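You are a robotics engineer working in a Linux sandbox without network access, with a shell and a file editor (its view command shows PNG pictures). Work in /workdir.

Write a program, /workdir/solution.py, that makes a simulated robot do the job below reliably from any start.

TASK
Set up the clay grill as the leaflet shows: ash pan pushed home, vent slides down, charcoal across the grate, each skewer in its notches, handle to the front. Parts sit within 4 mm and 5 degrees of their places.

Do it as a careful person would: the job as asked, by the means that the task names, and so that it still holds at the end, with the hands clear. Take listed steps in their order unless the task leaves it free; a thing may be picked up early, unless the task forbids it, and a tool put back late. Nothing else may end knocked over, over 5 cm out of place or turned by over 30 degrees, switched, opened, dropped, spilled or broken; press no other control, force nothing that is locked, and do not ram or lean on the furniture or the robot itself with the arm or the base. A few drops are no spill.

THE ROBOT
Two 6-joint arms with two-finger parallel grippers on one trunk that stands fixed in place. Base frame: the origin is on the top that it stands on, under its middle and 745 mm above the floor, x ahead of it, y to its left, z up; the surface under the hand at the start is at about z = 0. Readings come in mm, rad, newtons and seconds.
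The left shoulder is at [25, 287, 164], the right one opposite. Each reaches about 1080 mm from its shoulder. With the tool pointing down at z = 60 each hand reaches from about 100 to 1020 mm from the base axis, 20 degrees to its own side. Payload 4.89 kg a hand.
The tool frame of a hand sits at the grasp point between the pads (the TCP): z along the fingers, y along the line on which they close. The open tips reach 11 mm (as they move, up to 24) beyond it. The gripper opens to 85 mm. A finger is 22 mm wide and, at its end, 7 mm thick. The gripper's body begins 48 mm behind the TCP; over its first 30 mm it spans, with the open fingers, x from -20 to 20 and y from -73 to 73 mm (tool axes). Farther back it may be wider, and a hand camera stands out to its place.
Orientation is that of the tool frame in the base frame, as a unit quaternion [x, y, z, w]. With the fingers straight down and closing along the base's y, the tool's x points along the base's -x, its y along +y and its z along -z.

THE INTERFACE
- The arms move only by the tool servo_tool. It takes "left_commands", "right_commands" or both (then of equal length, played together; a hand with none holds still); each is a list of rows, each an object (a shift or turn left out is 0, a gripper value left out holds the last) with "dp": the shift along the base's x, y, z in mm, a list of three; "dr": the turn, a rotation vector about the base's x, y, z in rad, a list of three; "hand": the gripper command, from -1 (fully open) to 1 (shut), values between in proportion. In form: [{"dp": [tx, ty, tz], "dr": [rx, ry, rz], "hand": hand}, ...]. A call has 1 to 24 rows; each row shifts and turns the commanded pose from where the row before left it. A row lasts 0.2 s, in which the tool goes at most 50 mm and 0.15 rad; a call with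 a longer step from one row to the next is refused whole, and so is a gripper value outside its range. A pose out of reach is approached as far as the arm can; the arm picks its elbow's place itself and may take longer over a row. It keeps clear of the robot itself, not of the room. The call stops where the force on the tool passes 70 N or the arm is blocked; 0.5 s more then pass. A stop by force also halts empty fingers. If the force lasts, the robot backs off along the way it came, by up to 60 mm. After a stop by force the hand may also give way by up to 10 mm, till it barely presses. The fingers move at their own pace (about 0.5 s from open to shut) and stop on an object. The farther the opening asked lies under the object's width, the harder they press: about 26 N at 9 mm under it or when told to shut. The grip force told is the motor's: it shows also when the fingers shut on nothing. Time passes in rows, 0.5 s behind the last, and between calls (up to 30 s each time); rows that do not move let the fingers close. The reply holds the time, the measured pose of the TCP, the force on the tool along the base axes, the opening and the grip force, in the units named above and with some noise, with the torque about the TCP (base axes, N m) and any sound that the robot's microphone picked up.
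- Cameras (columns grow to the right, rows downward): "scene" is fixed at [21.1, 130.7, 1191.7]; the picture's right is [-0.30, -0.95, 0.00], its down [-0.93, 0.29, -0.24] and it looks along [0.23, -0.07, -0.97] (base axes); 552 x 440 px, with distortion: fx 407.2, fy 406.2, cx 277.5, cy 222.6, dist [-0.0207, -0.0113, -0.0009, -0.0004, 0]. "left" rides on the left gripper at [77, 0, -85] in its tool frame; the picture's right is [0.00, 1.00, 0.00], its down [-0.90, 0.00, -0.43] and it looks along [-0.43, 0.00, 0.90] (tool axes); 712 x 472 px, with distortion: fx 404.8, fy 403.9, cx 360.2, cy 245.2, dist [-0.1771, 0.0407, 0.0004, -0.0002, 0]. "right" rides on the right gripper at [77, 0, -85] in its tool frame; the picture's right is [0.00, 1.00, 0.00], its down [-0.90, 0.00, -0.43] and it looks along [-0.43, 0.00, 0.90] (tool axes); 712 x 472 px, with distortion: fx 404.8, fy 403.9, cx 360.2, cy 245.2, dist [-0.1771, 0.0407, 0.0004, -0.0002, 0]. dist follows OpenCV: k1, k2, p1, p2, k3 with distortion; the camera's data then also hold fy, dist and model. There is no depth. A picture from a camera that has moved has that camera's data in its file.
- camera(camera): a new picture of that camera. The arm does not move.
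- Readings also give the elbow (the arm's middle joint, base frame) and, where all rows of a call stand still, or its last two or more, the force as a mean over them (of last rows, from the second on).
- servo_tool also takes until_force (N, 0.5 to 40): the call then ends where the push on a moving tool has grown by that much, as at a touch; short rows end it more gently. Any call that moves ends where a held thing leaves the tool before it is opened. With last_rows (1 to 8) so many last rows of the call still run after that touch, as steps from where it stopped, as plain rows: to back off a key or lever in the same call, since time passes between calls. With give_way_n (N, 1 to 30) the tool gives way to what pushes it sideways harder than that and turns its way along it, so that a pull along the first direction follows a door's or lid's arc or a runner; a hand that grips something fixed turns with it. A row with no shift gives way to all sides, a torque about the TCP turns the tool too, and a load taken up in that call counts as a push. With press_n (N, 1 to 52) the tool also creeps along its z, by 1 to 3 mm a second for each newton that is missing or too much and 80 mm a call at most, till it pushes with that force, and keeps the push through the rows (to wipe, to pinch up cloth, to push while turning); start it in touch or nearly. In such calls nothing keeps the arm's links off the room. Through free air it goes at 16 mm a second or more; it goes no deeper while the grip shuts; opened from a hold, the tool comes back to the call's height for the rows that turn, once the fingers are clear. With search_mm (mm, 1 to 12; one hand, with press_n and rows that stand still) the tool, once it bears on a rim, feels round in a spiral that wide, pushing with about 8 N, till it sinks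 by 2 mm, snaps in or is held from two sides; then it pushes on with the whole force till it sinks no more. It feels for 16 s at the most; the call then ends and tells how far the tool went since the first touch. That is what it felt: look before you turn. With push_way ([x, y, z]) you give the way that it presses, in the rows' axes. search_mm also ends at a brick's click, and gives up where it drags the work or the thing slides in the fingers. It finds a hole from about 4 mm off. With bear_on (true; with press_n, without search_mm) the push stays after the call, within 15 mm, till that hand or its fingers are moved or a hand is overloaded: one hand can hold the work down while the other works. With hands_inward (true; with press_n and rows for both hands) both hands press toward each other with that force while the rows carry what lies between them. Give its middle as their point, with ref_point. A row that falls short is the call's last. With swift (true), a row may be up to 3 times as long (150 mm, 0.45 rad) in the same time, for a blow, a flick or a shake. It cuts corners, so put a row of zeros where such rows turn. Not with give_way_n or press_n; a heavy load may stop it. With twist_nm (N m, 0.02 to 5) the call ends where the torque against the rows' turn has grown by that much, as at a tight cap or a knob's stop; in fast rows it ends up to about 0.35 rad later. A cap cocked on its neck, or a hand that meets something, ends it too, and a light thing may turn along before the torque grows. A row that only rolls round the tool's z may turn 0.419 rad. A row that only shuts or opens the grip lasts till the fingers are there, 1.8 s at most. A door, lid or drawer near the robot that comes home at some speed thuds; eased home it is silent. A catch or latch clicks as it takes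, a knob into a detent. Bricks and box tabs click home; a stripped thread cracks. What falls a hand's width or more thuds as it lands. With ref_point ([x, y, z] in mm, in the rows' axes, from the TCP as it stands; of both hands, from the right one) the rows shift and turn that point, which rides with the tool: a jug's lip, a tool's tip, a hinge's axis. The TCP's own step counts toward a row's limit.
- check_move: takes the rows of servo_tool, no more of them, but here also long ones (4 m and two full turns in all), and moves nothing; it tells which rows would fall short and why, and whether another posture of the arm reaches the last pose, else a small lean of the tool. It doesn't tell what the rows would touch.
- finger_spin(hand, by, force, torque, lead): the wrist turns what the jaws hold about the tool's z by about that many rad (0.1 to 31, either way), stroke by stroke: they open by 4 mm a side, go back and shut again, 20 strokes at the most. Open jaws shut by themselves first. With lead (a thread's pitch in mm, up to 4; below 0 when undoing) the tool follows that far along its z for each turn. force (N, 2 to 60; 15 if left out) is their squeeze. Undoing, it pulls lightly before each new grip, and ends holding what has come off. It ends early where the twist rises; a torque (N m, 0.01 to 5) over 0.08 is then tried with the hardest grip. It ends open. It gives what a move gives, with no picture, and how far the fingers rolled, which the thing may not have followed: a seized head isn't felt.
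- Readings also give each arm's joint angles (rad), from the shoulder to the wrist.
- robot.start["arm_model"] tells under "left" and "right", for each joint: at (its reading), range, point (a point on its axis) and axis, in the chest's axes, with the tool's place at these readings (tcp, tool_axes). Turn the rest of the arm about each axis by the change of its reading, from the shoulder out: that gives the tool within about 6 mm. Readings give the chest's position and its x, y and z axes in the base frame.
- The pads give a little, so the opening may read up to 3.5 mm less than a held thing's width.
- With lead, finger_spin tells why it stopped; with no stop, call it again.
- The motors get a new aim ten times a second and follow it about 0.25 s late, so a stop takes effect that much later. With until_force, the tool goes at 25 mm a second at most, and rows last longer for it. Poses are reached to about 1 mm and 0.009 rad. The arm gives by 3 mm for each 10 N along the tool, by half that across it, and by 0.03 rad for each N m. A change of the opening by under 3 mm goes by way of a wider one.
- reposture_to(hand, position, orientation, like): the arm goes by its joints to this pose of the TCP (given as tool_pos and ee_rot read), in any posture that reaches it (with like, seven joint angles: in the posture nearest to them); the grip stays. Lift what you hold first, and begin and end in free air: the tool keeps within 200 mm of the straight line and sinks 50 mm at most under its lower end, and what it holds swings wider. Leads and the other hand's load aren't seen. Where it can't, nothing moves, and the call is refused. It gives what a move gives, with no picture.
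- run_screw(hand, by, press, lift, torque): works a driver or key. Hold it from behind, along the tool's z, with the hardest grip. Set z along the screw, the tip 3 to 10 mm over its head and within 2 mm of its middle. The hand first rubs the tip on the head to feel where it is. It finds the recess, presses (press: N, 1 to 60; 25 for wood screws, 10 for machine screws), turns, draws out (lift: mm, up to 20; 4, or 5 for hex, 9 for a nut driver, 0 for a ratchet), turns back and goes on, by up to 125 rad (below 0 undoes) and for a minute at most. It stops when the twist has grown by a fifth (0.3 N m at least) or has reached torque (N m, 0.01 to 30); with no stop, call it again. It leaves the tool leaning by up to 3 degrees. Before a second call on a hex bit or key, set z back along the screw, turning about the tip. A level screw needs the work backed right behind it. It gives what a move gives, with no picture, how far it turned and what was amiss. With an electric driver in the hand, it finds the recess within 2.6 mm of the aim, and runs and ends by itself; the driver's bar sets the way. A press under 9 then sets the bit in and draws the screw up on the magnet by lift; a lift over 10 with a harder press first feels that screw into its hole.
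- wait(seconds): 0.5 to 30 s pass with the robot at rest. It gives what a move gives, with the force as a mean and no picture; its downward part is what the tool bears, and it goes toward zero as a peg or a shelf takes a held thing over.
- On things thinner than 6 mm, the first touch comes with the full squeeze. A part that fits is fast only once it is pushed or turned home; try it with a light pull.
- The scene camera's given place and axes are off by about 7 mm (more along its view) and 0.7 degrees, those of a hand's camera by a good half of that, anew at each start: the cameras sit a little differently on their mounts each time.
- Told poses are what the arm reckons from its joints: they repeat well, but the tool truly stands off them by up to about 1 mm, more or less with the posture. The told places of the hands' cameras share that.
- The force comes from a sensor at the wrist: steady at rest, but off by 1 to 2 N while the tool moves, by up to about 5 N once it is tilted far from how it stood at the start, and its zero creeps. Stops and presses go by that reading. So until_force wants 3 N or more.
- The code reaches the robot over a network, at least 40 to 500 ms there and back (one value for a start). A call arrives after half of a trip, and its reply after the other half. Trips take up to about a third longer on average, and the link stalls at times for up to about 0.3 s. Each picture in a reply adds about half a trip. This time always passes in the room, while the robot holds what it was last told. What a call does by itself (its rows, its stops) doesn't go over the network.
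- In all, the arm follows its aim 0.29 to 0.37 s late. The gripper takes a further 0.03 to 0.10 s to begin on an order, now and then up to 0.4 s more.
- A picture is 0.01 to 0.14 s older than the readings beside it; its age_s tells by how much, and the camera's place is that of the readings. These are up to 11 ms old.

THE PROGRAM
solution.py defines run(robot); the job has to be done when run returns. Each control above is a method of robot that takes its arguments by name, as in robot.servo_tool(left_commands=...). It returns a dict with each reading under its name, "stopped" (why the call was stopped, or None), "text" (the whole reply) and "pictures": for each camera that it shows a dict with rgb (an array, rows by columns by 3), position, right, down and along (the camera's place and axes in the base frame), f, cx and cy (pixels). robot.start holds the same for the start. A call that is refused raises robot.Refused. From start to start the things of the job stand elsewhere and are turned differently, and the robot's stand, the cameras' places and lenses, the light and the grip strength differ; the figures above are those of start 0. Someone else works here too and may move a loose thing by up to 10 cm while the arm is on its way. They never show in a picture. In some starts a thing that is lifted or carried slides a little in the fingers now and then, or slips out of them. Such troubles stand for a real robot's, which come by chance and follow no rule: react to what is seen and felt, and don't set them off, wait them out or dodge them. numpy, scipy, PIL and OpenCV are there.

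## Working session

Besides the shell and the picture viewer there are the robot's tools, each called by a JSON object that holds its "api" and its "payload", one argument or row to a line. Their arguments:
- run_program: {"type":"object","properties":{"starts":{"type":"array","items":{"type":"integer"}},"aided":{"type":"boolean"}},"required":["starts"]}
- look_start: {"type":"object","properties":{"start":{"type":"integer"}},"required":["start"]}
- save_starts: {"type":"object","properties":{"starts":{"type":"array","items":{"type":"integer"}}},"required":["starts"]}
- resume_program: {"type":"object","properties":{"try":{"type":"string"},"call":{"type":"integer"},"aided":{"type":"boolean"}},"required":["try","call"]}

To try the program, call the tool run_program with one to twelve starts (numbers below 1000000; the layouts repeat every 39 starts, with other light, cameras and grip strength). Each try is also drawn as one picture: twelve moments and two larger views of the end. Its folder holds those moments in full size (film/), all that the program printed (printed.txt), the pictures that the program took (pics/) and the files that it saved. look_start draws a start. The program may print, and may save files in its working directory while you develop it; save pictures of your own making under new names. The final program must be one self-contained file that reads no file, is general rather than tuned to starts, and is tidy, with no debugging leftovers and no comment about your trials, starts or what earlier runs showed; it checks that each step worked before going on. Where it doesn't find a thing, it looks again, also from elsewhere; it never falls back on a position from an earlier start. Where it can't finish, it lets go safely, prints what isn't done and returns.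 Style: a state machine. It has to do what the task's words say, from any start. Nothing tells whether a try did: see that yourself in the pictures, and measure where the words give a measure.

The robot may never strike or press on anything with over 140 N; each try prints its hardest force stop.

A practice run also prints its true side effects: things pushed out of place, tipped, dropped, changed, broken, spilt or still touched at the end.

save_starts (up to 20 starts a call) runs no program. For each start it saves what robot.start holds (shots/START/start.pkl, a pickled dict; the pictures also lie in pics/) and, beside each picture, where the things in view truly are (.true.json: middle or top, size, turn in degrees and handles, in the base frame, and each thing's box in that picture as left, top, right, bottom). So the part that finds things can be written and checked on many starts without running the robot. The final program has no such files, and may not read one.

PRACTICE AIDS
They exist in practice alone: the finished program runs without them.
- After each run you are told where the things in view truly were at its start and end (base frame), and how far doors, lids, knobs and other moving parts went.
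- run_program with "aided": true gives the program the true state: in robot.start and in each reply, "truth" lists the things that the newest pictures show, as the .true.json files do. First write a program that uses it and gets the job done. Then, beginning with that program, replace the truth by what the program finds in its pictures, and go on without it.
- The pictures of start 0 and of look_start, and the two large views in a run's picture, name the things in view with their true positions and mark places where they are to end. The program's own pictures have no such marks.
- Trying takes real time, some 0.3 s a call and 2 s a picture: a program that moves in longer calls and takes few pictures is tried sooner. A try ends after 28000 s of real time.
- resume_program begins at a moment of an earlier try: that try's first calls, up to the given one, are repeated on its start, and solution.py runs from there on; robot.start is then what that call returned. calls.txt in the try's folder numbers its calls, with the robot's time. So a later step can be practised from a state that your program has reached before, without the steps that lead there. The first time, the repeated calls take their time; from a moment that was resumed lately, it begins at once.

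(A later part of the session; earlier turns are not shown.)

```bash
cd /workdir && cat dev/src/30_arm.py dev/src/40_hand.py
```

```text
# -------------------------------------------------------------------------- the robot's body

FULL_GAP = 85.0
DOWN = turn(Y, math.pi)
LINK_BEADS = block_diag(*(np.linspace((1, 0), (0, 1), count) for count in (4, 4, 14, 4, 12, 5, 4, 4)))


def tip_reach(gap):
    """How far the finger tips stand beyond the grasp point; they swing on a link."""
    return math.sqrt(57.15 ** 2 - ((gap - 10) / 2) ** 2) - 32.95


def finger_joints(gap):
    """The finger tip's reach, and the ends of one finger's outer and inner link."""
    half, tip = gap / 2, tip_reach(gap)
    outer = np.array([[0, half + 24, tip - 45], [0, 56 + 0.1 * gap, -60 - 0.32 * gap]])
    inner = np.array([[0, half + 8, tip - 44], [0, 13, -70]])
    return tip, outer, inner


def finger_pads(gap):
    tip = tip_reach(gap)
    return doubled(box(11, (gap / 2, gap / 2 + 7), (tip - 37.5, tip)))


def finger_mounts(gap):
    """What carries the pads, as the hand's own camera has it in the way."""
    tip, outer, inner = finger_joints(gap)
    back = box(7.5, (gap / 2 + 7, gap / 2 + 13.5), (tip - 40, tip - 4))
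    knuckle = box(14, (gap / 2, gap / 2 + 32), (tip - 56, tip - 37))
    return doubled(back + knuckle + beam(*outer, 14, 8) + beam(*inner, 19.5, 7))


def hand_balls(gap):
    """The gripper and its camera, in the tool frame."""
    tip, outer, inner = finger_joints(gap)
    half = gap / 2
    finger = [beads([x, half + 3.5, tip - 3.5], [x, half + 3.5, tip - 34], 3.5, 6)
              for x in (-7.5, -2.5, 2.5, 7.5)]
    for side in (-1, 1):
        finger += [beads([4 * side, half + 9, tip - 11], [4 * side, half + 9, tip - 36], 4, 4),
                   beads(*(outer + 7 * side * X), 8, 5), beads(*(inner + 12 * side * X), 8, 4)]
    finger = np.vstack(finger)
    collar = [(26 * math.cos(a), 26 * math.sin(a), -114, 12) for a in np.arange(8) * math.pi / 4]
    body = [(0, 0, -68, 20), (0, 22, -85, 21), (0, -22, -85, 21), (0, 0, -138, 38),
            (81, 0, -98, 20), (52, 0, -117, 10), (-43, 0, -93, 16), (-43, 0, -110, 16)]
    return np.vstack([finger, finger * [1, -1, 1, 1], collar, body])


class Linkage:
    """Kinematics of one arm, with its elbow up and its wrist pointing outward."""

    def __init__(self, start, name):
        model = start["arm_model"][name]
        points = np.array(model["point"])
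        self.side = 1 if name == "left" else -1
        self.base = points[0] + start["chest position"]
        self.limits = np.delete(np.array(model["range"]), 2, axis=0)
        across = np.array(model["axis"][1])
        flat = points - np.outer(points @ across, across)
        self.upper, self.fore = np.linalg.norm(flat[3:5] - flat[2:4], axis=1)
        self.offset = abs((points[5] - points[0]) @ across)
        self.wrist = abs((points[6] - points[5]) @ model["axis"][5])
        self.hand = abs((model["tcp"] - points[5]) @ model["axis"][6])

    def skeleton(self, joints):
        """Elbow and wrist in the arm's plane, the ways across it and along the wrist, the tool."""
        heading = -self.side * joints[0]
        out = np.array([math.cos(heading), math.sin(heading), 0])
        across = np.array([-out[1], out[0], 0])
        leans = joints[1], joints[1] + joints[2], joints[1] + joints[2] - joints[3] + math.pi / 2
        upper, fore, along = (math.sin(lean) * out + math.cos(lean) * Z for lean in leans)
        elbow = self.base + self.upper * upper
        wrist = elbow + self.fore * fore
        inward = -self.side * across
        under = math.cos(leans[2]) * out - math.sin(leans[2]) * Z
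        tool_z = math.sin(joints[4]) * under + math.cos(joints[4]) * inward
        aside = math.cos(joints[4]) * under - math.sin(joints[4]) * inward
        tool_x = -math.cos(joints[5]) * along - math.sin(joints[5]) * aside
        tool = shift(*(wrist + self.offset * inward + self.wrist * along + self.hand * tool_z))
        tool[:3, :3] = np.c_[tool_x, np.cross(tool_z, tool_x), tool_z]
        return elbow, wrist, inward, along, tool

    def tool(self, joints):
        return self.skeleton(joints)[4]

    def solve(self, tool):
        """The joint angles for a tool pose, or None where it is out of reach."""
        tool_x, tool_z = tool[:3, 0], tool[:3, 2]
        centre = tool[:3, 3] - self.hand * tool_z - self.base
        radius = math.hypot(*centre[:2])
        if radius < self.offset + 20:
            return None
        heading = math.atan2(centre[1], centre[0]) + self.side * math.asin(self.offset / radius)
        out = np.array([math.cos(heading), math.sin(heading), 0])
        inward = self.side * np.array([out[1], -out[0], 0])
        if abs(tool_z @ inward) > 0.9:
            return None
        bend = math.acos(tool_z @ inward)
        lean = math.atan2(-tool_z[2], tool_z @ out)
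        along = math.sin(lean) * out + math.cos(lean) * Z
        wrist = centre - self.wrist * along
        far, high = wrist @ out, wrist[2]
        cosine = (far ** 2 + high ** 2 - self.upper ** 2 - self.fore ** 2) / (2 * self.upper * self.fore)
        if abs(cosine) > 0.975:
            return None
        elbow = math.acos(cosine)
        shoulder = math.atan2(far, high) - math.atan2(
            self.fore * math.sin(elbow), self.upper + self.fore * cosine)
        under = math.cos(lean) * out - math.sin(lean) * Z
        aside = math.cos(bend) * under - math.sin(bend) * inward
        joints = np.array([wrapped(-self.side * heading), shoulder, elbow,
                           shoulder + elbow - lean + math.pi / 2, bend,
                           math.atan2(-tool_x @ aside, -tool_x @ along)])
        within = (joints > self.limits[:, 0] + 0.06) & (joints < self.limits[:, 1] - 0.06)
        return joints if within.all() else None

    def links(self, joints):
        """Column, shoulder, upper arm, elbow, forearm and three wrist links: ends and radius."""
        elbow, wrist, inward, along, tool = self.skeleton(joints)
        base, corner = self.base, wrist + self.offset * inward
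        centre = corner + self.wrist * along
        return [(base - 130 * Z, base + 20 * Z, 62), (base + 40 * inward, base + 158 * inward, 60),
                (base + 138 * inward, elbow + 138 * inward, 50),
                (elbow + 27 * inward, elbow + 147 * inward, 56),
                (elbow + 7 * inward, wrist + 7 * inward, 40),
                (wrist - 13 * inward, wrist + 127 * inward, 41),
                (corner - 10 * along, centre + 10 * along, 41),
                (centre - 20 * tool[:3, 2], centre + 80 * tool[:3, 2], 41)]

    def balls(self, joints):
        """The links as balls, in groups: column and shoulder, upper arm, forearm, wrist."""
        ends = np.array([[*start, radius, *end, radius] for start, end, radius in self.links(joints)])
        return np.split(LINK_BEADS @ ends.reshape(-1, 4), (8, 22, 38))

    def solid(self, joints):
        return union(beam(start, end, radius).grown([0, 0, 0.7 * radius])
                     for start, end, radius in self.links(joints))


def joint_angles(reply, name):
    return np.delete(np.array(reply[name + "_joint angles"], float), 2)




# ------------------------------------------------------------------------------ moving a hand

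class Setback(Exception):
    """A step has not gone as planned; the job may still go on."""


class Hand:
    """One arm with its gripper and its camera."""

    def __init__(self, robot, name):
        self.robot, self.name = robot, name
        self.arm = Linkage(robot.start, name)
        self.mount = Placed(None, CAMERA_MOUNT)
        self.load = None
        self.read(robot.start)
        self.aim = self.pose

    def read(self, reply):
        self.pose = shift(*reply[self.name + "_tool_pos"])
        self.pose[:3, :3] = Rotation.from_quat(reply[self.name + "_ee_rot"]).as_matrix()
        self.joints = joint_angles(reply, self.name)
        self.gap = reply[self.name + "_finger_gap"]
        self.force = np.array(reply[self.name + "_wrist_force"])

    def send(self, rows, **options):
        reply = self.robot.servo_tool(**{self.name + "_commands": rows}, **options)
        self.read(reply)
        return reply["stopped"]

    def follow(self, path, step=40.0, spin=0.12, **options):
        """Goes through the poses. Returns why it stopped short of the last, or None."""
        poses = [self.aim]
        for goal in path:
            start = poses[-1]
            distance, angle = apart(start, goal)
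            count = max(1, math.ceil(distance / step), math.ceil(angle / spin))
            poses += [between(start, goal, (i + 1) / count) for i in range(count)]
        for first in range(0, len(poses) - 1, 24):
            part = poses[first:first + 25]
            steps = [difference(*pair) for pair in zip(part, part[1:])]
            stop = self.send([{"dp": dp.tolist(), "dr": dr.tolist()} for dp, dr in steps], **options)
            distance, angle = apart(self.pose, part[-1])
            if stop or distance > 6 or angle > 0.06:
                self.aim = self.pose
                return stop or "the arm fell short"
            self.aim = part[-1]
        return None

    def move(self, path, **options):
        """Goes through the poses, where nothing should be in the way."""
        stop = self.follow(path, **options)
        if stop:
            raise Setback(f"the {self.name} hand stopped on its way: {stop}")
        step, spin = difference(self.aim, self.pose)
        aim = turn(spin * (np.abs(spin) > 0.009), 1) @ self.aim
        aim[:3, 3] = self.aim[:3, 3] + step * (np.abs(step) > 1.0)
        self.aim = aim

    def set_gap(self, gap):
        self.send([{"hand": float(np.clip(1 - 2 * gap / FULL_GAP, -1, 1))}])

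    def balls(self, joints):
        hand = hand_balls(FULL_GAP)
        return np.vstack(self.arm.balls(joints) + [moved_balls(self.arm.tool(joints), hand[hand[:, 3] > 5])])


class Space:
    """What an arm has to keep clear of: the things in the room, the other arm and itself."""

    def __init__(self, arm, solid, other, gaps, load=None):
        self.arm, self.solid, self.other, self.load = arm, solid, other, load
        self.hand = np.vstack([hand_balls(gap) for gap in gaps])

    def clearance(self, tool):
        """The free room in mm at a tool pose. The robot won't come as near to itself as to things."""
        joints = self.arm.solve(tool)
        if joints is None:
            return -math.inf
        shoulder, upper, fore, wrist = self.arm.balls(joints)
        hand = moved_balls(tool, self.hand)
        bulk, links, root = hand[hand[:, 3] > 5], np.r_[upper, fore, wrist], np.r_[shoulder, upper]
        own = [ball_gap(bulk, upper) - 38, ball_gap(bulk, shoulder) - 20, ball_gap(wrist, root) - 36]
        if self.other is not None:
            own.append(ball_gap(np.r_[links, bulk], self.other) - 45)
            root = np.r_[root, self.other]
        free = [2 * min(own) + 2, self.solid.gap(hand), self.solid.gap(links) - 10]
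        if self.load is not None:
            load = moved_balls(tool, self.load)
            free += [self.solid.gap(load), ball_gap(load, root) - 5]
        return min(free)

    def least(self, poses, floor=0.0):
        """The least free room at some tool poses; it stops at the first that is under a floor."""
        room = math.inf
        for pose in poses:
            room = min(room, self.clearance(pose))
            if room < floor:
                break
        return room

    def passes(self, path, margin):
        """Whether the arm can follow the poses in one posture, and with that much room."""
        joints = [self.arm.solve(pose) for pose in path]
        if any(angles is None for angles in joints) or np.abs(np.diff(joints, axis=0)).max() > 0.7:
            return False
        return self.least(path[::-4] + path, margin) >= margin

    def route(self, start, end, margin=18.0):
        """The lowest clear way between two tool poses, as up to three legs, or None."""
        base = self.arm.base
        tight = [min(self.clearance(pose) - 1, 6) for pose in (start, end)]
        for rise, radius in itertools.product((None, 0, 25, 60, 110, 180, 280), (0, 340, 420)):
            height = -math.inf if rise is None else max(start[2, 3], end[2, 3]) + rise
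            ends = [raised(pose, base, height, radius) for pose in (start, end)]
            legs = [straight(start, ends[0]), straight(ends[1], end)]
            if not all(len(leg) == 1 or self.passes(leg, room) for leg, room in zip(legs, tight)):
                continue
            for middle in swings(base, *ends):
                if self.passes(middle, margin):
                    return [leg[1:] for leg in (legs[0], middle, legs[1]) if len(leg) > 1]
        return None


def raised(pose, base, height, radius):
    """A pose brought up to a height and out to a distance from the arm's column."""
    out = pose[:2, 3] - base[:2]
    out = unit(out) * max(0.0, radius - np.linalg.norm(out))
    return shift(*out, max(0.0, height - pose[2, 3])) @ pose


def straight(start, end, step=20.0):
    count = math.ceil(apart(start, end)[0] / step - 1e-6)
    return [start] + [between(start, end, (i + 1) / count) for i in range(count)]


def twist_of(tool):
    x, y, z, w = Rotation.from_matrix((tool @ DOWN)[:3, :3]).as_quat()
    return wrapped(2 * math.atan2(z, w))


def swings(base, start, end):
    """Ways round the arm's column, with the tool turning either way; a level load stays level."""
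    polar = np.array([(math.hypot(*out[:2]), math.atan2(out[1], out[0]), out[2])
                      for out in (start[:3, 3] - base, end[:3, 3] - base)])
    twists = twist_of(start), twist_of(end)
    leans = [turn(Z, -twist) @ pose for twist, pose in zip(twists, (start, end))]
    reach, heading, height = polar[1] - polar[0]
    length = math.hypot(reach, heading * polar[:, 0].max(), height)
    short = wrapped(twists[1] - twists[0])
    for spin in (short, short - math.copysign(2 * math.pi, short)):
        count = max(1, math.ceil(length / 28), math.ceil((abs(spin) + apart(*leans)[1]) / 0.115))
        path = []
        for share in np.linspace(0, 1, count + 1):
            far, way, high = polar[0] + share * (polar[1] - polar[0])
            pose = turn(Z, twists[0] + share * spin) @ between(*leans, share)
            pose[:3, 3] = base + (far * math.cos(way), far * math.sin(way), high)
            path.append(pose)
        yield path
```

```bash
cd /workdir && cat dev/src/50_vision.py
```

```text
# ------------------------------------------------------------------------------------- seeing

CAMERA_MOUNT = shift(76.7, 0, -84.4) @ turn(Y, -math.asin(0.4302)) @ turn(Z, math.pi / 2)


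class Placed:
    """A thing with its pose: in the base frame or, while a hand holds it, in the tool frame."""

    def __init__(self, shape, pose, held=False):
        self.shape, self.pose, self.held = shape, pose, held

    def solid(self):
        return self.shape.solid.at(self.pose)

    def balls(self):
        return moved_balls(self.pose, self.shape.balls)

    def pivot(self):
        """The frame in which the pose is corrected."""
        return np.eye(4) if self.held else shift(*self.pose[:3, 3])

    def correct(self, step):
        self.pose = self.pivot() @ nudge(step) @ inverse(self.pivot()) @ self.pose


class View:
    """A picture of a hand camera, with what of the robot stood in its way."""

    def __init__(self, picture, position, mount, gap, arms):
        self.rgb = cv2.GaussianBlur(picture["rgb"].astype(np.float32), (0, 0), 0.6)
        self.focus, self.centre = (picture["f"], picture["fy"]), (picture["cx"], picture["cy"])
        self.bend = picture["dist"][:4]
        axes = Rotation.from_matrix(np.c_[picture["right"], picture["down"], picture["along"]])
        self.tool = shift(*position)
        self.tool[:3, :3] = axes.as_matrix() @ CAMERA_MOUNT[:3, :3].T
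        self.mount, self.gap = mount, gap
        self.fingers = (finger_pads(gap) + finger_mounts(gap)).at(self.tool)
        self.arms = arms
        self.colours = None

    def camera(self):
        return self.tool @ self.mount.pose

    def eye(self):
        return self.camera()[:3, 3]

    def project(self, points):
        """The pixels of points, and which of them lie in the picture."""
        local = moved(inverse(self.camera()), points)
        x, y = local[:, :2].T / np.maximum(local[:, 2], 1.0)
        k1, k2, p1, p2 = self.bend
        square = x * x + y * y
        scale = 1 + k1 * square + k2 * square ** 2
        bent = np.c_[x * scale + 2 * p1 * x * y + p2 * (square + 2 * x * x),
                     y * scale + 2 * p2 * x * y + p1 * (square + 2 * y * y)]
        pixels = bent * self.focus + self.centre
        size = np.array(self.rgb.shape[1::-1])
        return pixels, (local[:, 2] > 20) & (pixels > 3).all(1) & (pixels < size - 4).all(1)

    def hidden(self, points, solid):
        return (self.fingers.grown(1.5) + self.arms + solid).crossed(self.eye(), points)

    def colour_map(self):
        """Brightness, redness and greenness of each pixel against the table's wood."""
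        if self.colours is None:
            level = np.log(self.rgb + 0.04 * np.percentile(self.rgb, 75))
            colours = level @ np.float32([[1 / 3, 1, -0.5], [1 / 3, 0, 1], [1 / 3, -1, -0.5]])
            some = colours[:300:3, ::3].reshape(-1, 3)
            warm = (some[:, 1] > 0.33) & (np.abs(some[:, 2]) < 0.2)
            self.colours = colours - np.median(some[warm] if warm.any() else some, axis=0)
        return self.colours


def sample(image, pixels):
    pixels = pixels.astype(np.float32)
    return cv2.remap(image, pixels[..., 0], pixels[..., 1], cv2.INTER_LINEAR,
                     borderMode=cv2.BORDER_REPLICATE)


def tinted(colours, tint):
    """How far colours are of a tint, from 0 to 1."""
    low, high = np.array(TINTS[tint]).T
    off = np.maximum(low - colours, colours - high) / TINT_BLUR
    return (1 - off.max(-1)).clip(0, 1).astype(np.float32)


class Chart:
    """The pictures laid onto a level plane, each spot from the camera most nearly above it."""

    def __init__(self, views, area, height, cell, solid):
        (x0, x1), (y0, y1) = area
        self.cell = cell
        self.spots = np.dstack(np.meshgrid(np.arange(x0, x1, cell), np.arange(y0, y1, cell), [height]))
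        size, thin = self.spots.shape[:2], max(1, round(7 / cell))
        coarse = self.spots[::thin, ::thin]
        self.colours, best = np.zeros((*size, 3), np.float32), np.zeros(size)
        for view in views:
            rays = coarse - view.eye()
            merit = -rays[..., 2] / np.linalg.norm(rays, axis=2) ** 2
            merit *= view.project(coarse.reshape(-1, 3))[1].reshape(merit.shape)
            merit[merit > 0] *= ~view.hidden(coarse[merit > 0], solid)
            merit = cv2.erode(merit, np.ones((2, 2)), anchor=(0, 0))
            merit = merit.repeat(thin, 0).repeat(thin, 1)[:size[0], :size[1]]
            better = merit > best
            pixels = np.zeros((*size, 2))
            pixels[better] = view.project(self.spots[better])[0]
            self.colours[better] = sample(view.colour_map(), pixels)[better]
            best[better] = merit[better]
        self.seen = best > 0

    def share(self, tint):
        return np.where(self.seen, tinted(self.colours, tint), np.float32(0.25))

    def matches(self, look, symmetry, count):
        """The best places for a look, as pairs of score and pose."""
        reach = max(np.linalg.norm(np.array(solid.edges())[..., :2], axis=2).max() for *_, solid in look)
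        ticks = np.arange(-math.ceil(reach / self.cell + 7), math.ceil(reach / self.cell + 8)) * self.cell
        plane = np.dstack(np.meshgrid(ticks, ticks, [0.0]))
        stencils = []
        for tint, weight, solid in look:
            flat = Solid(solid.poses, solid.halves + 999 * Z)
            distance = flat.distance(plane.reshape(-1, 3)).reshape(plane.shape[:2])
            inside = (0.5 - distance / self.cell).clip(0, 1)
            stencil = inside / inside.sum()
            if tint != "wood":
                around = (distance > 1.5 * self.cell) & (distance < 6 * self.cell)
                stencil -= around / around.sum()
            stencils.append((self.share(tint), (weight * stencil).astype(np.float32)))
        steps = math.ceil(2 * math.pi / symmetry * reach / (2.2 * self.cell))
        best, yaws = np.full(self.seen.shape, -1, np.float32), np.zeros(self.seen.shape)
        middle = (len(ticks) // 2,) * 2
        for yaw in np.arange(steps) * 2 * math.pi / symmetry / steps:
            spin = cv2.getRotationMatrix2D(middle, -yaw / DEG, 1)
            score = sum(cv2.filter2D(share, -1, cv2.warpAffine(stencil, spin, stencil.shape))
                        for share, stencil in stencils)
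            yaws[score > best] = yaw
            best = np.maximum(best, score)
        found = []
        for _ in range(count):
            row, column = np.unravel_index(best.argmax(), best.shape)
            found.append((float(best[row, column]), standing(*self.spots[row, column, :2], yaws[row, column])))
            cv2.circle(best, (int(column), int(row)), round(24 / self.cell), -1, -1)
        return found


class Trace:
    """How strong the picture's edges are across each edge mark of a thing, within a reach."""

    STEP = 0.5

    def __init__(self, view, thing, solid, spread):
        parent = view.tool if thing.held else np.eye(4)
        pose, eye = parent @ thing.pose, view.eye()
        rows = thing.shape.edges_seen(moved(inverse(pose), eye))
        points, ways = moved(pose, rows[:, :3]), rows[:, 3:6] @ pose[:3, :3].T
        pixels, keep = view.project(points)
        if thing.shape is not PADS:
            keep[keep] = ~view.hidden(points[keep], Solid() if thing.held else solid)
        rows, points, ways, pixels = rows[keep], points[keep], ways[keep], pixels[keep]
        along = view.project(points + ways)[0] - pixels
        self.weights = rows[:, 7] * (np.linalg.norm(along, axis=1) * rows[:, 6] / 4).clip(0, 1)
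        along = unit(along)
        across = along[:, ::-1] * (-1, 1)
        pull = np.stack([((view.project(points + 0.1 * axis)[0] - pixels) * across).sum(1) / 0.1
                         for axis in (X, Y, Z)], axis=1)
        self.slopes = {}
        for item, frame, sign in ((thing, parent @ thing.pivot(), 1), (view.mount, view.tool @ view.mount.pivot(), -1)):
            moments = np.cross(points - frame[:3, 3], pull)
            self.slopes[item] = sign * np.c_[pull @ frame[:3, :3], moments @ frame[:3, :3]]
        swing = np.linalg.norm(self.slopes[thing] * spread, axis=1).max(initial=0)
        self.reach = math.ceil(min(5 + 2.2 * swing, 90))
        self.pixels, self.across, self.rows = pixels, across, rows
        if len(points):
            self.measure(view.rgb, along)

    def measure(self, rgb, along):
        offsets = np.arange(-self.reach - 1.5, self.reach + 1.6, self.STEP)
        line = self.pixels[:, None] + offsets[:, None] * self.across[:, None]
        profile = sum(sample(rgb, line + step * along[:, None]) for step in (-2.4, -1.2, 0, 1.2, 2.4)) / 5
        change = profile[:, 4:] - profile[:, :-4]
        level = uniform_filter1d(profile, 25, axis=1)[:, 2:-2] + 10
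        shading = (change * unit(level)).sum(2)
        contrast = np.sqrt(shading ** 2 + 9 * ((change ** 2).sum(2) - shading ** 2).clip(0))
        before, middle, after = contrast[:, :-2], contrast[:, 1:-1], contrast[:, 2:]
        peak = (middle > before) & (middle >= after)
        fine = 0.5 * (before - after) / np.minimum(before - 2 * middle + after, -1e-6)
        self.places = offsets[3:-3] + self.STEP * fine * peak
        relative = middle / np.linalg.norm(level[:, 1:-1], axis=2)
        self.strength = peak * relative ** 2 / (relative ** 2 + 0.09 ** 2)

    def scores(self, offsets, blur):
        """The edge strength met by each column of offsets."""
        width = 2 * round(blur / self.STEP) + 1
        table = uniform_filter1d(maximum_filter1d(self.strength, width, axis=1), width, axis=1)
        table[:, [0, -1]] = table.mean(1, keepdims=True)
        columns = ((offsets + self.reach) / self.STEP + 0.5).astype(int).clip(0, table.shape[1] - 1)
        return self.weights @ np.take_along_axis(table, columns, axis=1)

    def nearest(self, offsets, width):
        """For each mark, the way to the likeliest edge and how far it can be trusted."""
        misses = self.places - offsets[:, None]
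        trust = self.strength * np.exp(-0.5 * (misses / width) ** 2)
        best = trust.argmax(1)[:, None]
        return (np.take_along_axis(table, best, axis=1)[:, 0] for table in (misses, trust))


def traces(views, thing, solid, spread=0.0):
    found = [Trace(view, thing, solid, spread) for view in views]
    return [trace for trace in found if trace.weights.sum() > 0.5]


def rough_fit(views, thing, solid, spread):
    """Moves a thing to where most of its edges are met, by a narrowing random search."""
    found = traces(views, thing, solid, spread)
    if not found:
        return
    random = np.random.default_rng(0)
    total = sum(trace.weights.sum() for trace in found)
    swing = max(trace.reach for trace in found) - 5
    best, scale = np.zeros((1, 6)), 1.1
    while True:
        steps = np.r_[best, best[random.integers(len(best), size=900)] + scale * random.normal(size=(900, 6))]
        steps *= spread > 0
        blur = max(0.7, 0.11 * scale * swing)
        score = sum(trace.scores(trace.slopes[thing] @ (steps * spread).T, blur) for trace in found)
        best = steps[np.argsort(0.004 * (steps ** 2).sum(1) - score / total)[:25]]
        if scale * swing < 1.5:
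            break
        scale *= 0.45
    thing.correct(best[0] * spread)


def fine_fit(sights, spreads, widths=(1.6, 1.0)):
    """Adjusts poses and camera mounts, each within its spread, till the edges match."""
    items = list(spreads)
    spread = np.concatenate([spreads[item] for item in items])
    done = np.zeros(len(spread))
    for width in widths:
        found = [trace for sight in sights for trace in traces(*sight)]
        slopes = [np.hstack([trace.slopes.get(item, np.zeros((len(trace.weights), 6))) for item in items])
                  * spread for trace in found]
        step = np.zeros(len(spread))
        for _ in range(5):
            stiffness, push = np.eye(len(spread)), -(done + step)
            for trace, slope in zip(found, slopes):
                misses, trust = trace.nearest(slope @ step, width)
                weighted = slope.T * trust * trace.weights
                stiffness, push = stiffness + weighted @ slope, push + weighted @ misses
            step += np.linalg.solve(stiffness, push)
        done += step
        for item, part in zip(items, (step * spread).reshape(-1, 6)):
            item.correct(part)


def support(views, thing, solid):
    """The share of a thing's edges that the pictures bear out, and how many of them are in view."""
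    met = total = 0.0
    for trace in traces(views, thing, solid):
        _, trust = trace.nearest(np.zeros(len(trace.weights)), 1.3)
        met += trace.weights @ (trust / 0.6).clip(0, 1)
        total += trace.weights.sum()
    return met / (total + 3), total


def spread_of(sideways, spin, rise=0.0, tilt=0.0):
    return np.array([sideways, sideways, rise, tilt * DEG, tilt * DEG, spin * DEG])


def locate(views, thing, solid, spread):
    """Fits one thing to the pictures and returns its support."""
    rough_fit(views, thing, solid, spread)
    fine_fit([(views, thing, solid)], {thing: spread})
    return support(views, thing, solid)[0]


def make_pads():
    tip, inner = tip_reach(FULL_GAP), FULL_GAP / 2
    lines = [((11, side * y, tip - 34), (11, side * y, tip - 5)) for side in (-1, 1) for y in (inner, inner + 7)]
    lines += [((-7, side * inner, tip), (7, side * inner, tip)) for side in (-1, 1)]
    lines += [((-11, side * inner, tip - 30), (-11, side * inner, tip - 5)) for side in (-1, 1)]
    return Shape("finger pads", finger_pads(FULL_GAP), None, lines, outline=0, spacing=1.5)


PADS = make_pads()


def calibrate_by_pads(views):
    """Corrects the place of a camera on its hand by where it shows the open fingers."""
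    pads = Placed(PADS, np.eye(4), held=True)
    rough_fit(views, pads, Solid(), spread_of(2.5, 0, 3))
    views[0].mount.correct(np.r_[-pads.pose[:3, 3], 0, 0, 0])


def calibrate_by_grill(views, grill):
    """Corrects a camera's mount and the grill's pose together, and returns the grill's support."""
    pads = Placed(PADS, np.eye(4), held=True)
    rough_fit(views, grill, Solid(), spread_of(4, 2))
    spreads = {grill: spread_of(5, 2, 0.3), views[0].mount: spread_of(3, 0.4, 3, 0.4)}
    fine_fit([(views, grill, Solid()), (views[-1:], pads, Solid())], spreads, (4, 2.5, 1.6, 1, 1))
    return min(support([view], grill, Solid())[0] for view in views[-2:])


def likely_places(views, shape, area, solid, count):
    """Where in an area the pictures have the look of a shape, as pairs of score and pose."""
    height, cell, patches = shape.look
    symmetry = 2 if shape in SKEWERS else len(shape.turns)
    found = Chart(views, area, height, cell, solid).matches(patches, symmetry, count)
    return [(score, pose) for score, pose in found if score > 0.45]


def search(views, shape, area, solid, count, ground):
    """Up to so many things of a shape that stand in an area beside a solid, the surest first."""
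    cell, skewer = shape.look[1], shape in SKEWERS
    spread = spread_of(1.3 * cell, 40 * cell / shape.radius + 0.5, 1.5 * skewer)
    found = []
    for score, pose in likely_places(views, shape, area, solid, count + 3):
        for flip in range(1 + skewer):
            thing = Placed(shape, pose @ standing(0, 0, flip * math.pi, ground(pose) + shape.height))
            backing = locate(views, thing, solid, spread)
            if backing > shape.sure:
                found.append((score + 2 * backing, thing))
    things = []
    for _, thing in sorted(found, key=lambda pair: -pair[0]):
        if solid.gap(thing.balls()) > -2.5:
            things.append(thing)
            solid += thing.solid()
    return things[:count]


def front_shown(views, pose):
    """Whether the grill's side toward -y of a pose bears the red seal; None where none shows it."""
    seal = moved(pose, [(41 + x, -67.5, 79 + z) for x in (-3, 0, 3) for z in (-3, 0, 3)])
    shares = []
    for view in views:
        pixels, inside = view.project(seal)
        facing = unit(view.eye() - seal[4]) @ -pose[:3, 1]
        if facing > 0.22 and inside.all() and not view.hidden(seal, Solid()).any():
            shares.append(tinted(sample(view.colour_map(), pixels[None]), "red").mean())
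    return bool(max(shares) > 0.4) if shares else None


def station(eye, target, heading):
    """The tool pose with the camera at an eye, looking at a target, its fingers on one side."""
    along = unit(np.subtract(target, eye))
    right = unit(np.cross([math.cos(heading), math.sin(heading), 0], along))
    camera = shift(*eye)
    camera[:3, :3] = np.c_[right, np.cross(along, right), along]
    return camera @ inverse(CAMERA_MOUNT)
```

```bash
cd /workdir && cat dev/src/60_workshop.py dev/src/62_plan.py
```

```text
# ------------------------------------------------------------------------------- the workshop

TABLE, MAST = box(1500, 1500, (-60, -3)), box(46, 46, (0, 175)) + box(18, 18, (0, 1200))
WHOLE_TABLE = (0, 820), (-880, 680)
PARKS = [np.array([swing, -0.4, 1.6, 1.2, math.pi / 2, 0]) for swing in (-0.6, -1.1, -0.1, 0.3)]


class Workshop:
    """The table with what is known to stand on it, and the two hands, of which one works at a time."""

    def __init__(self, robot):
        self.robot = robot
        self.hands = [Hand(robot, name) for name in ("left", "right")]
        self.things, self.seated = [], {}
        self.grill, self.extent = None, None
        self.unknown = box((330, 1500), 1500, (0, 280)) + box((200, 330), 1500, (0, 100))

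    def other(self, hand):
        return self.hands[hand is self.hands[0]]

    def all(self, *shapes):
        return [thing for thing in self.things if thing.shape in shapes]

    def loose(self, *shapes):
        """The things of some shapes, or of all, that are neither the grill nor seated in it."""
        return [thing for thing in (self.all(*shapes) if shapes else self.things)
                if thing is not self.grill and thing not in self.seated.values()]

    def solid(self, *without):
        """The things that stand in the room, as far as they can hide others."""
        return union(thing.solid() for thing in self.things if thing.shape is not DISH and thing not in without)

    def room(self, *without):
        """All that a hand must not meet."""
        return TABLE + MAST + self.unknown + self.solid(*without) + union(t.solid() for t in self.all(DISH))

    def ground(self, pose):
        """The height of what lies under a place: the dish's floor or the table."""
        point = np.array([[*pose[:2, 3], 2.0]])
        return 5.0 * any(dish.solid().distance(point)[0] < 0 for dish in self.all(DISH))

    def space(self, hand, other_joints=None):
        other = self.other(hand)
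        other_balls = other.balls(other.joints if other_joints is None else other_joints)
        load = hand.load.balls() if hand.load else None
        return Space(hand.arm, self.room(), other_balls, [min(hand.gap, FULL_GAP)], load)

    def travel(self, hand, pose):
        """Takes a hand to a pose past the other arm as it stands. Returns whether there was a way."""
        legs = self.space(hand).route(hand.aim, pose)
        for leg in legs or ():
            hand.move(leg)
        return legs is not None

    def parks(self, hand):
        """The joint angles at which a hand can wait, the nearest first."""
        return sorted(PARKS, key=lambda joints: np.abs(joints - hand.joints).max() > 0.1)

    def park(self, hand, joints):
        return np.abs(joints - hand.joints).max() < 0.1 or self.travel(hand, hand.arm.tool(joints))

    def reach(self, hand, pose, then=()):
        """Takes a hand to a pose, with the other arm clear of it and of the poses to follow.

        Returns whether there was a way.
        """
        other = self.other(hand)
        for joints in self.parks(other):
            space = self.space(hand, joints)
            arms = Space(hand.arm, Solid(), space.other, [FULL_GAP])
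            if arms.least([pose, *then]) < 2 or space.clearance(pose) < 1:
                continue
            if space.route(hand.aim, pose) is not None and self.park(other, joints):
                return self.travel(hand, pose)
        return False

    def look(self, hand):
        picture = self.robot.camera(camera=hand.name)["pictures"][hand.name]
        arms = union(each.arm.solid(each.joints) for each in self.hands) + MAST
        return View(picture, hand.pose[:3, 3], hand.mount, hand.gap, arms)

    def look_from(self, hand, poses):
        """A view from the first of some tool poses that a hand can reach, as a list of one or none."""
        for pose in poses:
            if self.space(hand, PARKS[1]).clearance(pose) > 18 and self.reach(hand, pose):
                return [self.look(hand)]
        return []

    def look_down(self, hand, x, y, height):
        """A view of the table from above a spot or, near the arm's column, from a little farther out."""
        spot = np.array([x, y, 0.0])
        out = unit(spot - hand.arm.base * (1, 1, 0))
        return self.look_from(hand, [station(spot + height * Z + far * out, spot, heading)
                                     for heading in (0, 0.8, -0.8) for far in (0, 50, 100, 150)])

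    def look_at(self, hand, target, offset):
        """A view of a target from an offset, with the hand turned as little as may be."""
        now = hand.aim[:3, 0] * -1
        headings = sorted(np.arange(8) * math.pi / 4,
                          key=lambda way: abs(wrapped(way - math.atan2(now[1], now[0]))))
        return self.look_from(hand, [station(target + scale * np.asarray(offset), target, heading)
                                     for scale in (1, 1.3) for heading in headings])

    def look_near(self, target, offset):
        """Such a view by whichever hand can take it, the one that is out first."""
        for hand in sorted(self.hands, key=lambda hand: math.dist(hand.pose[:3, 3], target)):
            views = self.look_at(hand, np.array(target), offset)
            if views:
                return views
        return []

    def survey(self, spots, height=480.0):
        """Views of the table from above, from a list of spots for each hand."""
        return [view for hand, own in zip(self.hands, spots) for spot in own
                for view in self.look_down(hand, *spot, height)]

    def find(self, views, shape, area, count):
        """Adds up to so many things of a shape from an area to what is known, and returns them."""
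        found = search(views, shape, area, self.solid(), count, self.ground)
        self.things += found
        return found

    def fence(self):
        """Marks the table to the left and right of the known things as not to be entered."""
        points = np.vstack([thing.balls() for thing in self.things])
        self.extent = (200, points[:, 0].max() - 60), (points[:, 1].min(), points[:, 1].max())
        low, high = points[:, 1].min() - 130, points[:, 1].max() + 100
        self.unknown = (box((330, 1500), (high, 1500), (0, 280)) + box((200, 330), (high, 1500), (0, 100))
                        + box((200, 1500), (-1500, low), (0, 100)))


# ------------------------------------------------------------------------------ grips and goals

Grip = namedtuple("Grip", "tool width opening cost")
Goal = namedtuple("Goal", "name shape place entry push short side", defaults=(5.0, 2.5, (0, 0)))
Plan = namedtuple("Plan", "cost thing hand grip goal base poses")
STANDOFF, LIFT = 70.0, 22.0


def grips_at(shape, tip, yaw, pitches, width, best=0, cost=0.0, roll=0, spare=(22, 10)):
    """Grips whose lowest finger corner is at a point; the pitch turns them about the closing line.

    With yaw 0 they close along y, the camera on the side of -x, and a pitch above 0 leans the
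    hand toward +x. A grip costs more the less the camera sees of the part in it.
    """
    grips = []
    for pitch, extra in itertools.product(pitches, spare):
        lean, opening = pitch * DEG, min(width + extra, FULL_GAP)
        corner = 4 + 7 * (math.cos(lean) + abs(math.sin(lean)))
        tool = (shift(*tip) @ turn(Z, yaw * DEG) @ turn(X, roll * DEG) @ shift(z=corner) @ turn(Y, lean)
                @ DOWN @ shift(z=11 - tip_reach(width)))
        if shape.solid.gap(moved_balls(tool, hand_balls(opening))) > 1.5:
            price = cost + abs(pitch - best) / 10 + 2 * (extra != spare[0])
            grips += [Grip(spin @ tool, width, opening, price) for spin in shape.turns]
    return grips


def skewer_grips(shape):
    tip = 0, -80, -8
    return (grips_at(shape, tip, -90, (0, 10, 20, 30), 4, best=20, spare=(18, 11))
            + grips_at(shape, tip, 90, (-15, 0, 15), 4, cost=4, spare=(18, 11))
            + grips_at(shape, tip, -90, (-30, -15), 4, cost=3, spare=(18, 11)))


GRIPS = {
    GRILL: grips_at(GRILL, (0, -58.5, 78), 0, (0,), 18, spare=(26,))
    + grips_at(GRILL, (0, -58.5, 78), 180, (0,), 18, spare=(26,)),
    PAN: grips_at(PAN, (0, -62, 3), -90, (-10, 0, 10, 18, 22, 26, 30, 35, 40), 7.6, best=30)
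    + grips_at(PAN, (0, -62, 3), 90, (-30, -22, -15, -8, 0, 10), 7.6, best=-20, cost=3),
    SLIDE: grips_at(SLIDE, (7, 0, 8), 0, (-15, 0, 10, 20, 25, 30, 35), 10, best=25, spare=(18, 10))
    + grips_at(SLIDE, (7, 0, 8), 180, (-30, -20, -10, 0, 15), 10, best=-15, cost=3, spare=(18, 10))
    + [grip for y in (-18, 18) for yaw in (-90, 90)
       for grip in grips_at(SLIDE, (-13.5, y, 22), yaw, (-20, 0, 20), 3, cost=6, spare=(14,))],
    GRATE: grips_at(GRATE, (0, 0, 8), 90, (-20, -10, 0, 10, 20), 77, spare=(8,)),
    LOG: grips_at(LOG, (0, 0, -5.5), 90, (-20, -10, 0, 10, 20, 30), 41)
    + grips_at(LOG, (0, 0, -13), 90, (-45, -30, -15, 0, 15, 30, 45), 41)
    + [grip for roll in (-30, 30)
       for grip in grips_at(LOG, (0, 0, -1), 90, (-20, 0, 20), 35.6, cost=3, roll=roll, spare=(10,))],
    FRAME: [grip for side in (-1, 1)
            for grip in grips_at(FRAME, (-8 * side, -60.5, 4), 90 - 90 * side, (20, 28, 35), 22, best=28)],
    BAR: [grip for yaw, x in ((0, -25), (180, 25))
          for grip in grips_at(BAR, (x, 0, 3), yaw, (0, 15, 25, 32), 12, best=25, spare=(18, 10))],
    **{shape: skewer_grips(shape) for shape in SKEWERS},
}


def from_above(height):
    return ((0, 0, height),)


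def slide_goal(name, side):
    entry = (8 * side, 0, 54), (0, 0, 46)
    return Goal(name, SLIDE, standing(140.5 * side, 0, (1 - side) * math.pi / 2, 30), entry, side=(side, 0))


# The leaflet's steps in order. Places are in the grill's frame: x to the right from its front, y back.
GOALS = [
    Goal("ash pan", PAN, shift(0, -24.7, 27), ((0, -127, 4), (0, -25, 2)), side=(0, -1)),
    slide_goal("right vent slide", 1),
    slide_goal("left vent slide", -1),
    Goal("grate", GRATE, shift(z=60), from_above(72)),
    *(Goal(name + " log", LOG, shift(x, 0, 83.8), from_above(68), short=7 if x else 2.5)
      for name, x in (("left", -66), ("right", 66), ("middle", 0))),
    Goal("rim frame", FRAME, shift(z=103), from_above(30), short=9),
    *(Goal(name + " bar", BAR, shift(0, y, 118), from_above(28)) for name, y in (("back", 55), ("front", -55))),
    *(Goal(shape.name, shape, shift(x, 0, 130), from_above(30), push=4, short=3.5)
      for shape, x in zip(SKEWERS, (-66, 0, 66))),
]

# Where nothing loose may stand while a part goes in, in the grill's frame.
LANES = {PAN: box(92, (-250, -68), (22, 130)), SLIDE: doubled(box((125, 178), 40, (24, 130)))}


def entry_poses(goal, base):
    """The part's poses from the first point of its entry to its place."""
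    return [base @ shift(*step) @ goal.place for step in (*goal.entry, (0, 0, 0))]


def holds(gap, grip):
    """Whether the fingers' gap is that of a grip on its thing."""
    return max(grip.width - 4.5, 1) < gap < grip.width + 2


def release_gap(grip):
    return min(grip.width + 7, FULL_GAP)


def backed(tool, distance=STANDOFF):
    return tool @ shift(z=-distance)


def lifted(tool, load, solid):
    """The tool pose straight above another at which its load has come clear of everything."""
    for rise in np.arange(LIFT, 120, 10):
        pose = shift(z=rise) @ tool
        if solid.gap(moved_balls(pose, load)) > 8:
            return pose
    return shift(z=LIFT) @ tool


def pick_room(arm, solid, thing, grip):
    """The free room of a grip on a thing, and the tool poses that belong to it."""
    tool = thing.pose @ grip.tool
    poses = [tool, backed(tool, 15), backed(tool, 40), shift(z=LIFT) @ tool, backed(tool)]
    room = Space(arm, solid, None, (grip.width, grip.opening)).least(poses[:4])
    if room > 0:
        room = min(room, Space(arm, solid + thing.solid(), None, (FULL_GAP,)).clearance(poses[4]))
    return room, poses


def place_room(arm, solid, loose, grip, goal, base):
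    """The free room for a grip on the way into a goal; the part itself only minds loose things."""
    parts = entry_poses(goal, base)
    parts[-1] = shift(z=goal.short - 1 if goal.short > 5 else 0) @ parts[-1]
    way = [pose for pair in zip(parts, parts[1:]) for pose in straight(*pair, 35)][::-1]
    poses = [part @ grip.tool for part in way] + [backed(parts[-1] @ grip.tool)]
    room = Space(arm, solid, None, (grip.width, release_gap(grip))).least(poses, -3.0)
    return min(room, *(loose.gap(moved_balls(part, goal.shape.balls)) for part in way)), poses


def crowding(room):
    """The cost of having little room."""
    return 12 / (1 + room)


class Planner:
    """Chooses the part, the hand and the grip for a goal, or a move that makes it possible."""

    def __init__(self, shop):
        self.shop = shop
        self.failures = Counter()

    def shun(self, plan):
        """Makes a grip that has failed dearer."""
        self.failures[plan.hand, id(plan.grip)] += 1

    def grips(self, shape):
        """Each hand with each grip on a shape, and what that costs in itself."""
        return [(grip.cost + 3 * self.failures[hand, id(grip)], hand, grip)
                for hand, grip in itertools.product(self.shop.hands, GRIPS[shape])]

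    def takes(self, thing, grips, *without):
        """Those of some grips by which a thing can be taken where it stands, with their poses."""
        solid = self.shop.room(thing, *without)
        for cost, hand, grip in grips:
            room, poses = pick_room(hand.arm, solid, thing, grip)
            if room > 1.5:
                yield cost + crowding(room), hand, grip, poses

    def puts(self, thing, hand, grip, goal, base, *without):
        """The ways in which a grip can bring a thing to a goal: cost, turned goal and poses."""
        shop = self.shop
        solid = shop.room(thing, *without)
        loose = MAST + union(other.solid() for other in shop.loose() if other not in (thing, *without))
        for spin in thing.shape.turns:
            turned = goal._replace(place=goal.place @ spin)
            room, poses = place_room(hand.arm, solid, loose, grip, turned, base)
            if room > 0.5:
                yield crowding(room), turned, poses

    def plans(self, thing, takes, goal, base, *without):
        for cost, hand, grip, first in takes:
            for more, turned, second in self.puts(thing, hand, grip, goal, base, *without):
                swing = np.abs(hand.arm.solve(first[0]) - hand.arm.solve(second[0])).max()
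                yield Plan(cost + more + swing / 4, thing, hand, grip, turned, base, first + second)

    def cheapest(self, plans):
        """The cheapest plan for which there is a way to carry the thing."""
        for plan in sorted(plans, key=lambda plan: plan.cost)[:12]:
            tool, solid = plan.thing.pose @ plan.grip.tool, self.shop.room(plan.thing)
            load = moved_balls(inverse(plan.grip.tool), plan.thing.shape.balls)
            hover = entry_poses(plan.goal, plan.base)[0] @ plan.grip.tool
            space = Space(plan.hand.arm, solid, None, [plan.grip.width], load)
            if space.route(lifted(tool, load, solid), hover):
                return plan
        return None

    def direct(self, things, goal, base):
        return self.cheapest(plan for thing in things
                             for plan in self.plans(thing, self.takes(thing, self.grips(thing.shape)), goal, base))

    def spots(self, thing, near):
        """Goals on free places of the table, the nearest first."""
        shop, shape = self.shop, thing.shape
        lanes = union(lane for part, lane in LANES.items() if part is not shape and shop.loose(part))
        taken = (shop.solid(thing) + union(dish.solid() for dish in shop.all(DISH)) + MAST + shop.unknown
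                 + lanes.at(shop.grill.pose))
        (x0, x1), (y0, y1) = shop.extent
        points = itertools.product(np.arange(x0, x1, 40), np.arange(y0, y1, 40))
        for x, y in sorted(points, key=lambda point: math.dist(point, near[:2])):
            for yaw in np.arange(0, 360 // len(shape.turns), 30) * DEG:
                pose = standing(x, y, yaw, shape.height)
                balls = moved_balls(pose, shape.balls)
                inside = ((balls[:, :2] > (x0, y0)) & (balls[:, :2] < (x1, y1))).all()
                if inside and taken.gap(balls) > 20:
                    yield Goal(None, shape, pose, from_above(25), short=4)

    def detour(self, thing, takes, goal=None):
        """A plan that sets a thing down where it is out of the way, or from where it can go to a goal."""
        takes = sorted(takes, key=lambda take: take[0])
        seating = sorted((cost + more, hand.name, id(grip), hand, grip)
                         for cost, hand, grip in (self.grips(thing.shape) if goal else ())
                         for more, *_ in self.puts(thing, hand, grip, goal, self.shop.grill.pose))
        seating = [(cost, hand, grip) for cost, _, _, hand, grip in seating]
        if not takes or goal and not seating:
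            return None
        found = []
        for spot in self.spots(thing, thing.pose[:3, 3]):
            later = next(self.takes(Placed(thing.shape, spot.place), seating or self.grips(thing.shape), thing), None)
            plan = later and next(self.plans(thing, takes, spot, np.eye(4)), None)
            if plan:
                found.append(plan._replace(cost=plan.cost + later[0]))
            if len(found) == 25:
                break
        return self.cheapest(found)

    def blockers(self, thing, goal):
        """The loose things without which a thing could be taken and brought to its goal."""
        shop, grips = self.shop, self.grips(thing.shape)
        others = [other for other in shop.loose() if other is not thing and other.shape in GRIPS]
        places = thing.pose[:3, 3], entry_poses(goal, shop.grill.pose)[0][:3, 3]
        others.sort(key=lambda other: min(math.dist(other.pose[:3, 3], place) for place in places))

        def works(without):
            return any(self.takes(thing, grips, *without)) and any(
                any(self.puts(thing, hand, grip, goal, shop.grill.pose, *without)) for _, hand, grip in grips)

        if not works(others):
            return []
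        for other in others[::-1]:
            if works([each for each in others if each is not other]):
                others.remove(other)
        return others

    def next_move(self, goal):
        """The plan that brings a goal nearer: straight in, by way of a new grip, or after clearing the way."""
        things = self.shop.loose(goal.shape)
        plan = self.direct(things, goal, self.shop.grill.pose)
        for thing in things:
            plan = plan or self.detour(thing, self.takes(thing, self.grips(thing.shape)), goal)
        for thing in things:
            for other in () if plan else self.blockers(thing, goal):
                plan = plan or self.detour(other, self.takes(other, self.grips(other.shape)))
        return plan

    def set_down(self, plan):
        """A plan that brings the thing in the hand to a free place on the table."""
        hand, thing = plan.hand, plan.thing
        grip = plan.grip._replace(tool=inverse(hand.load.pose))
        for spot in self.spots(thing, hand.pose[:3, 3]):
            for _, goal, poses in self.puts(thing, hand, grip, spot, np.eye(4)):
                if self.shop.space(hand, PARKS[1]).route(hand.aim, poses[-2]):
                    return plan._replace(goal=goal, base=np.eye(4))
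        return None
```

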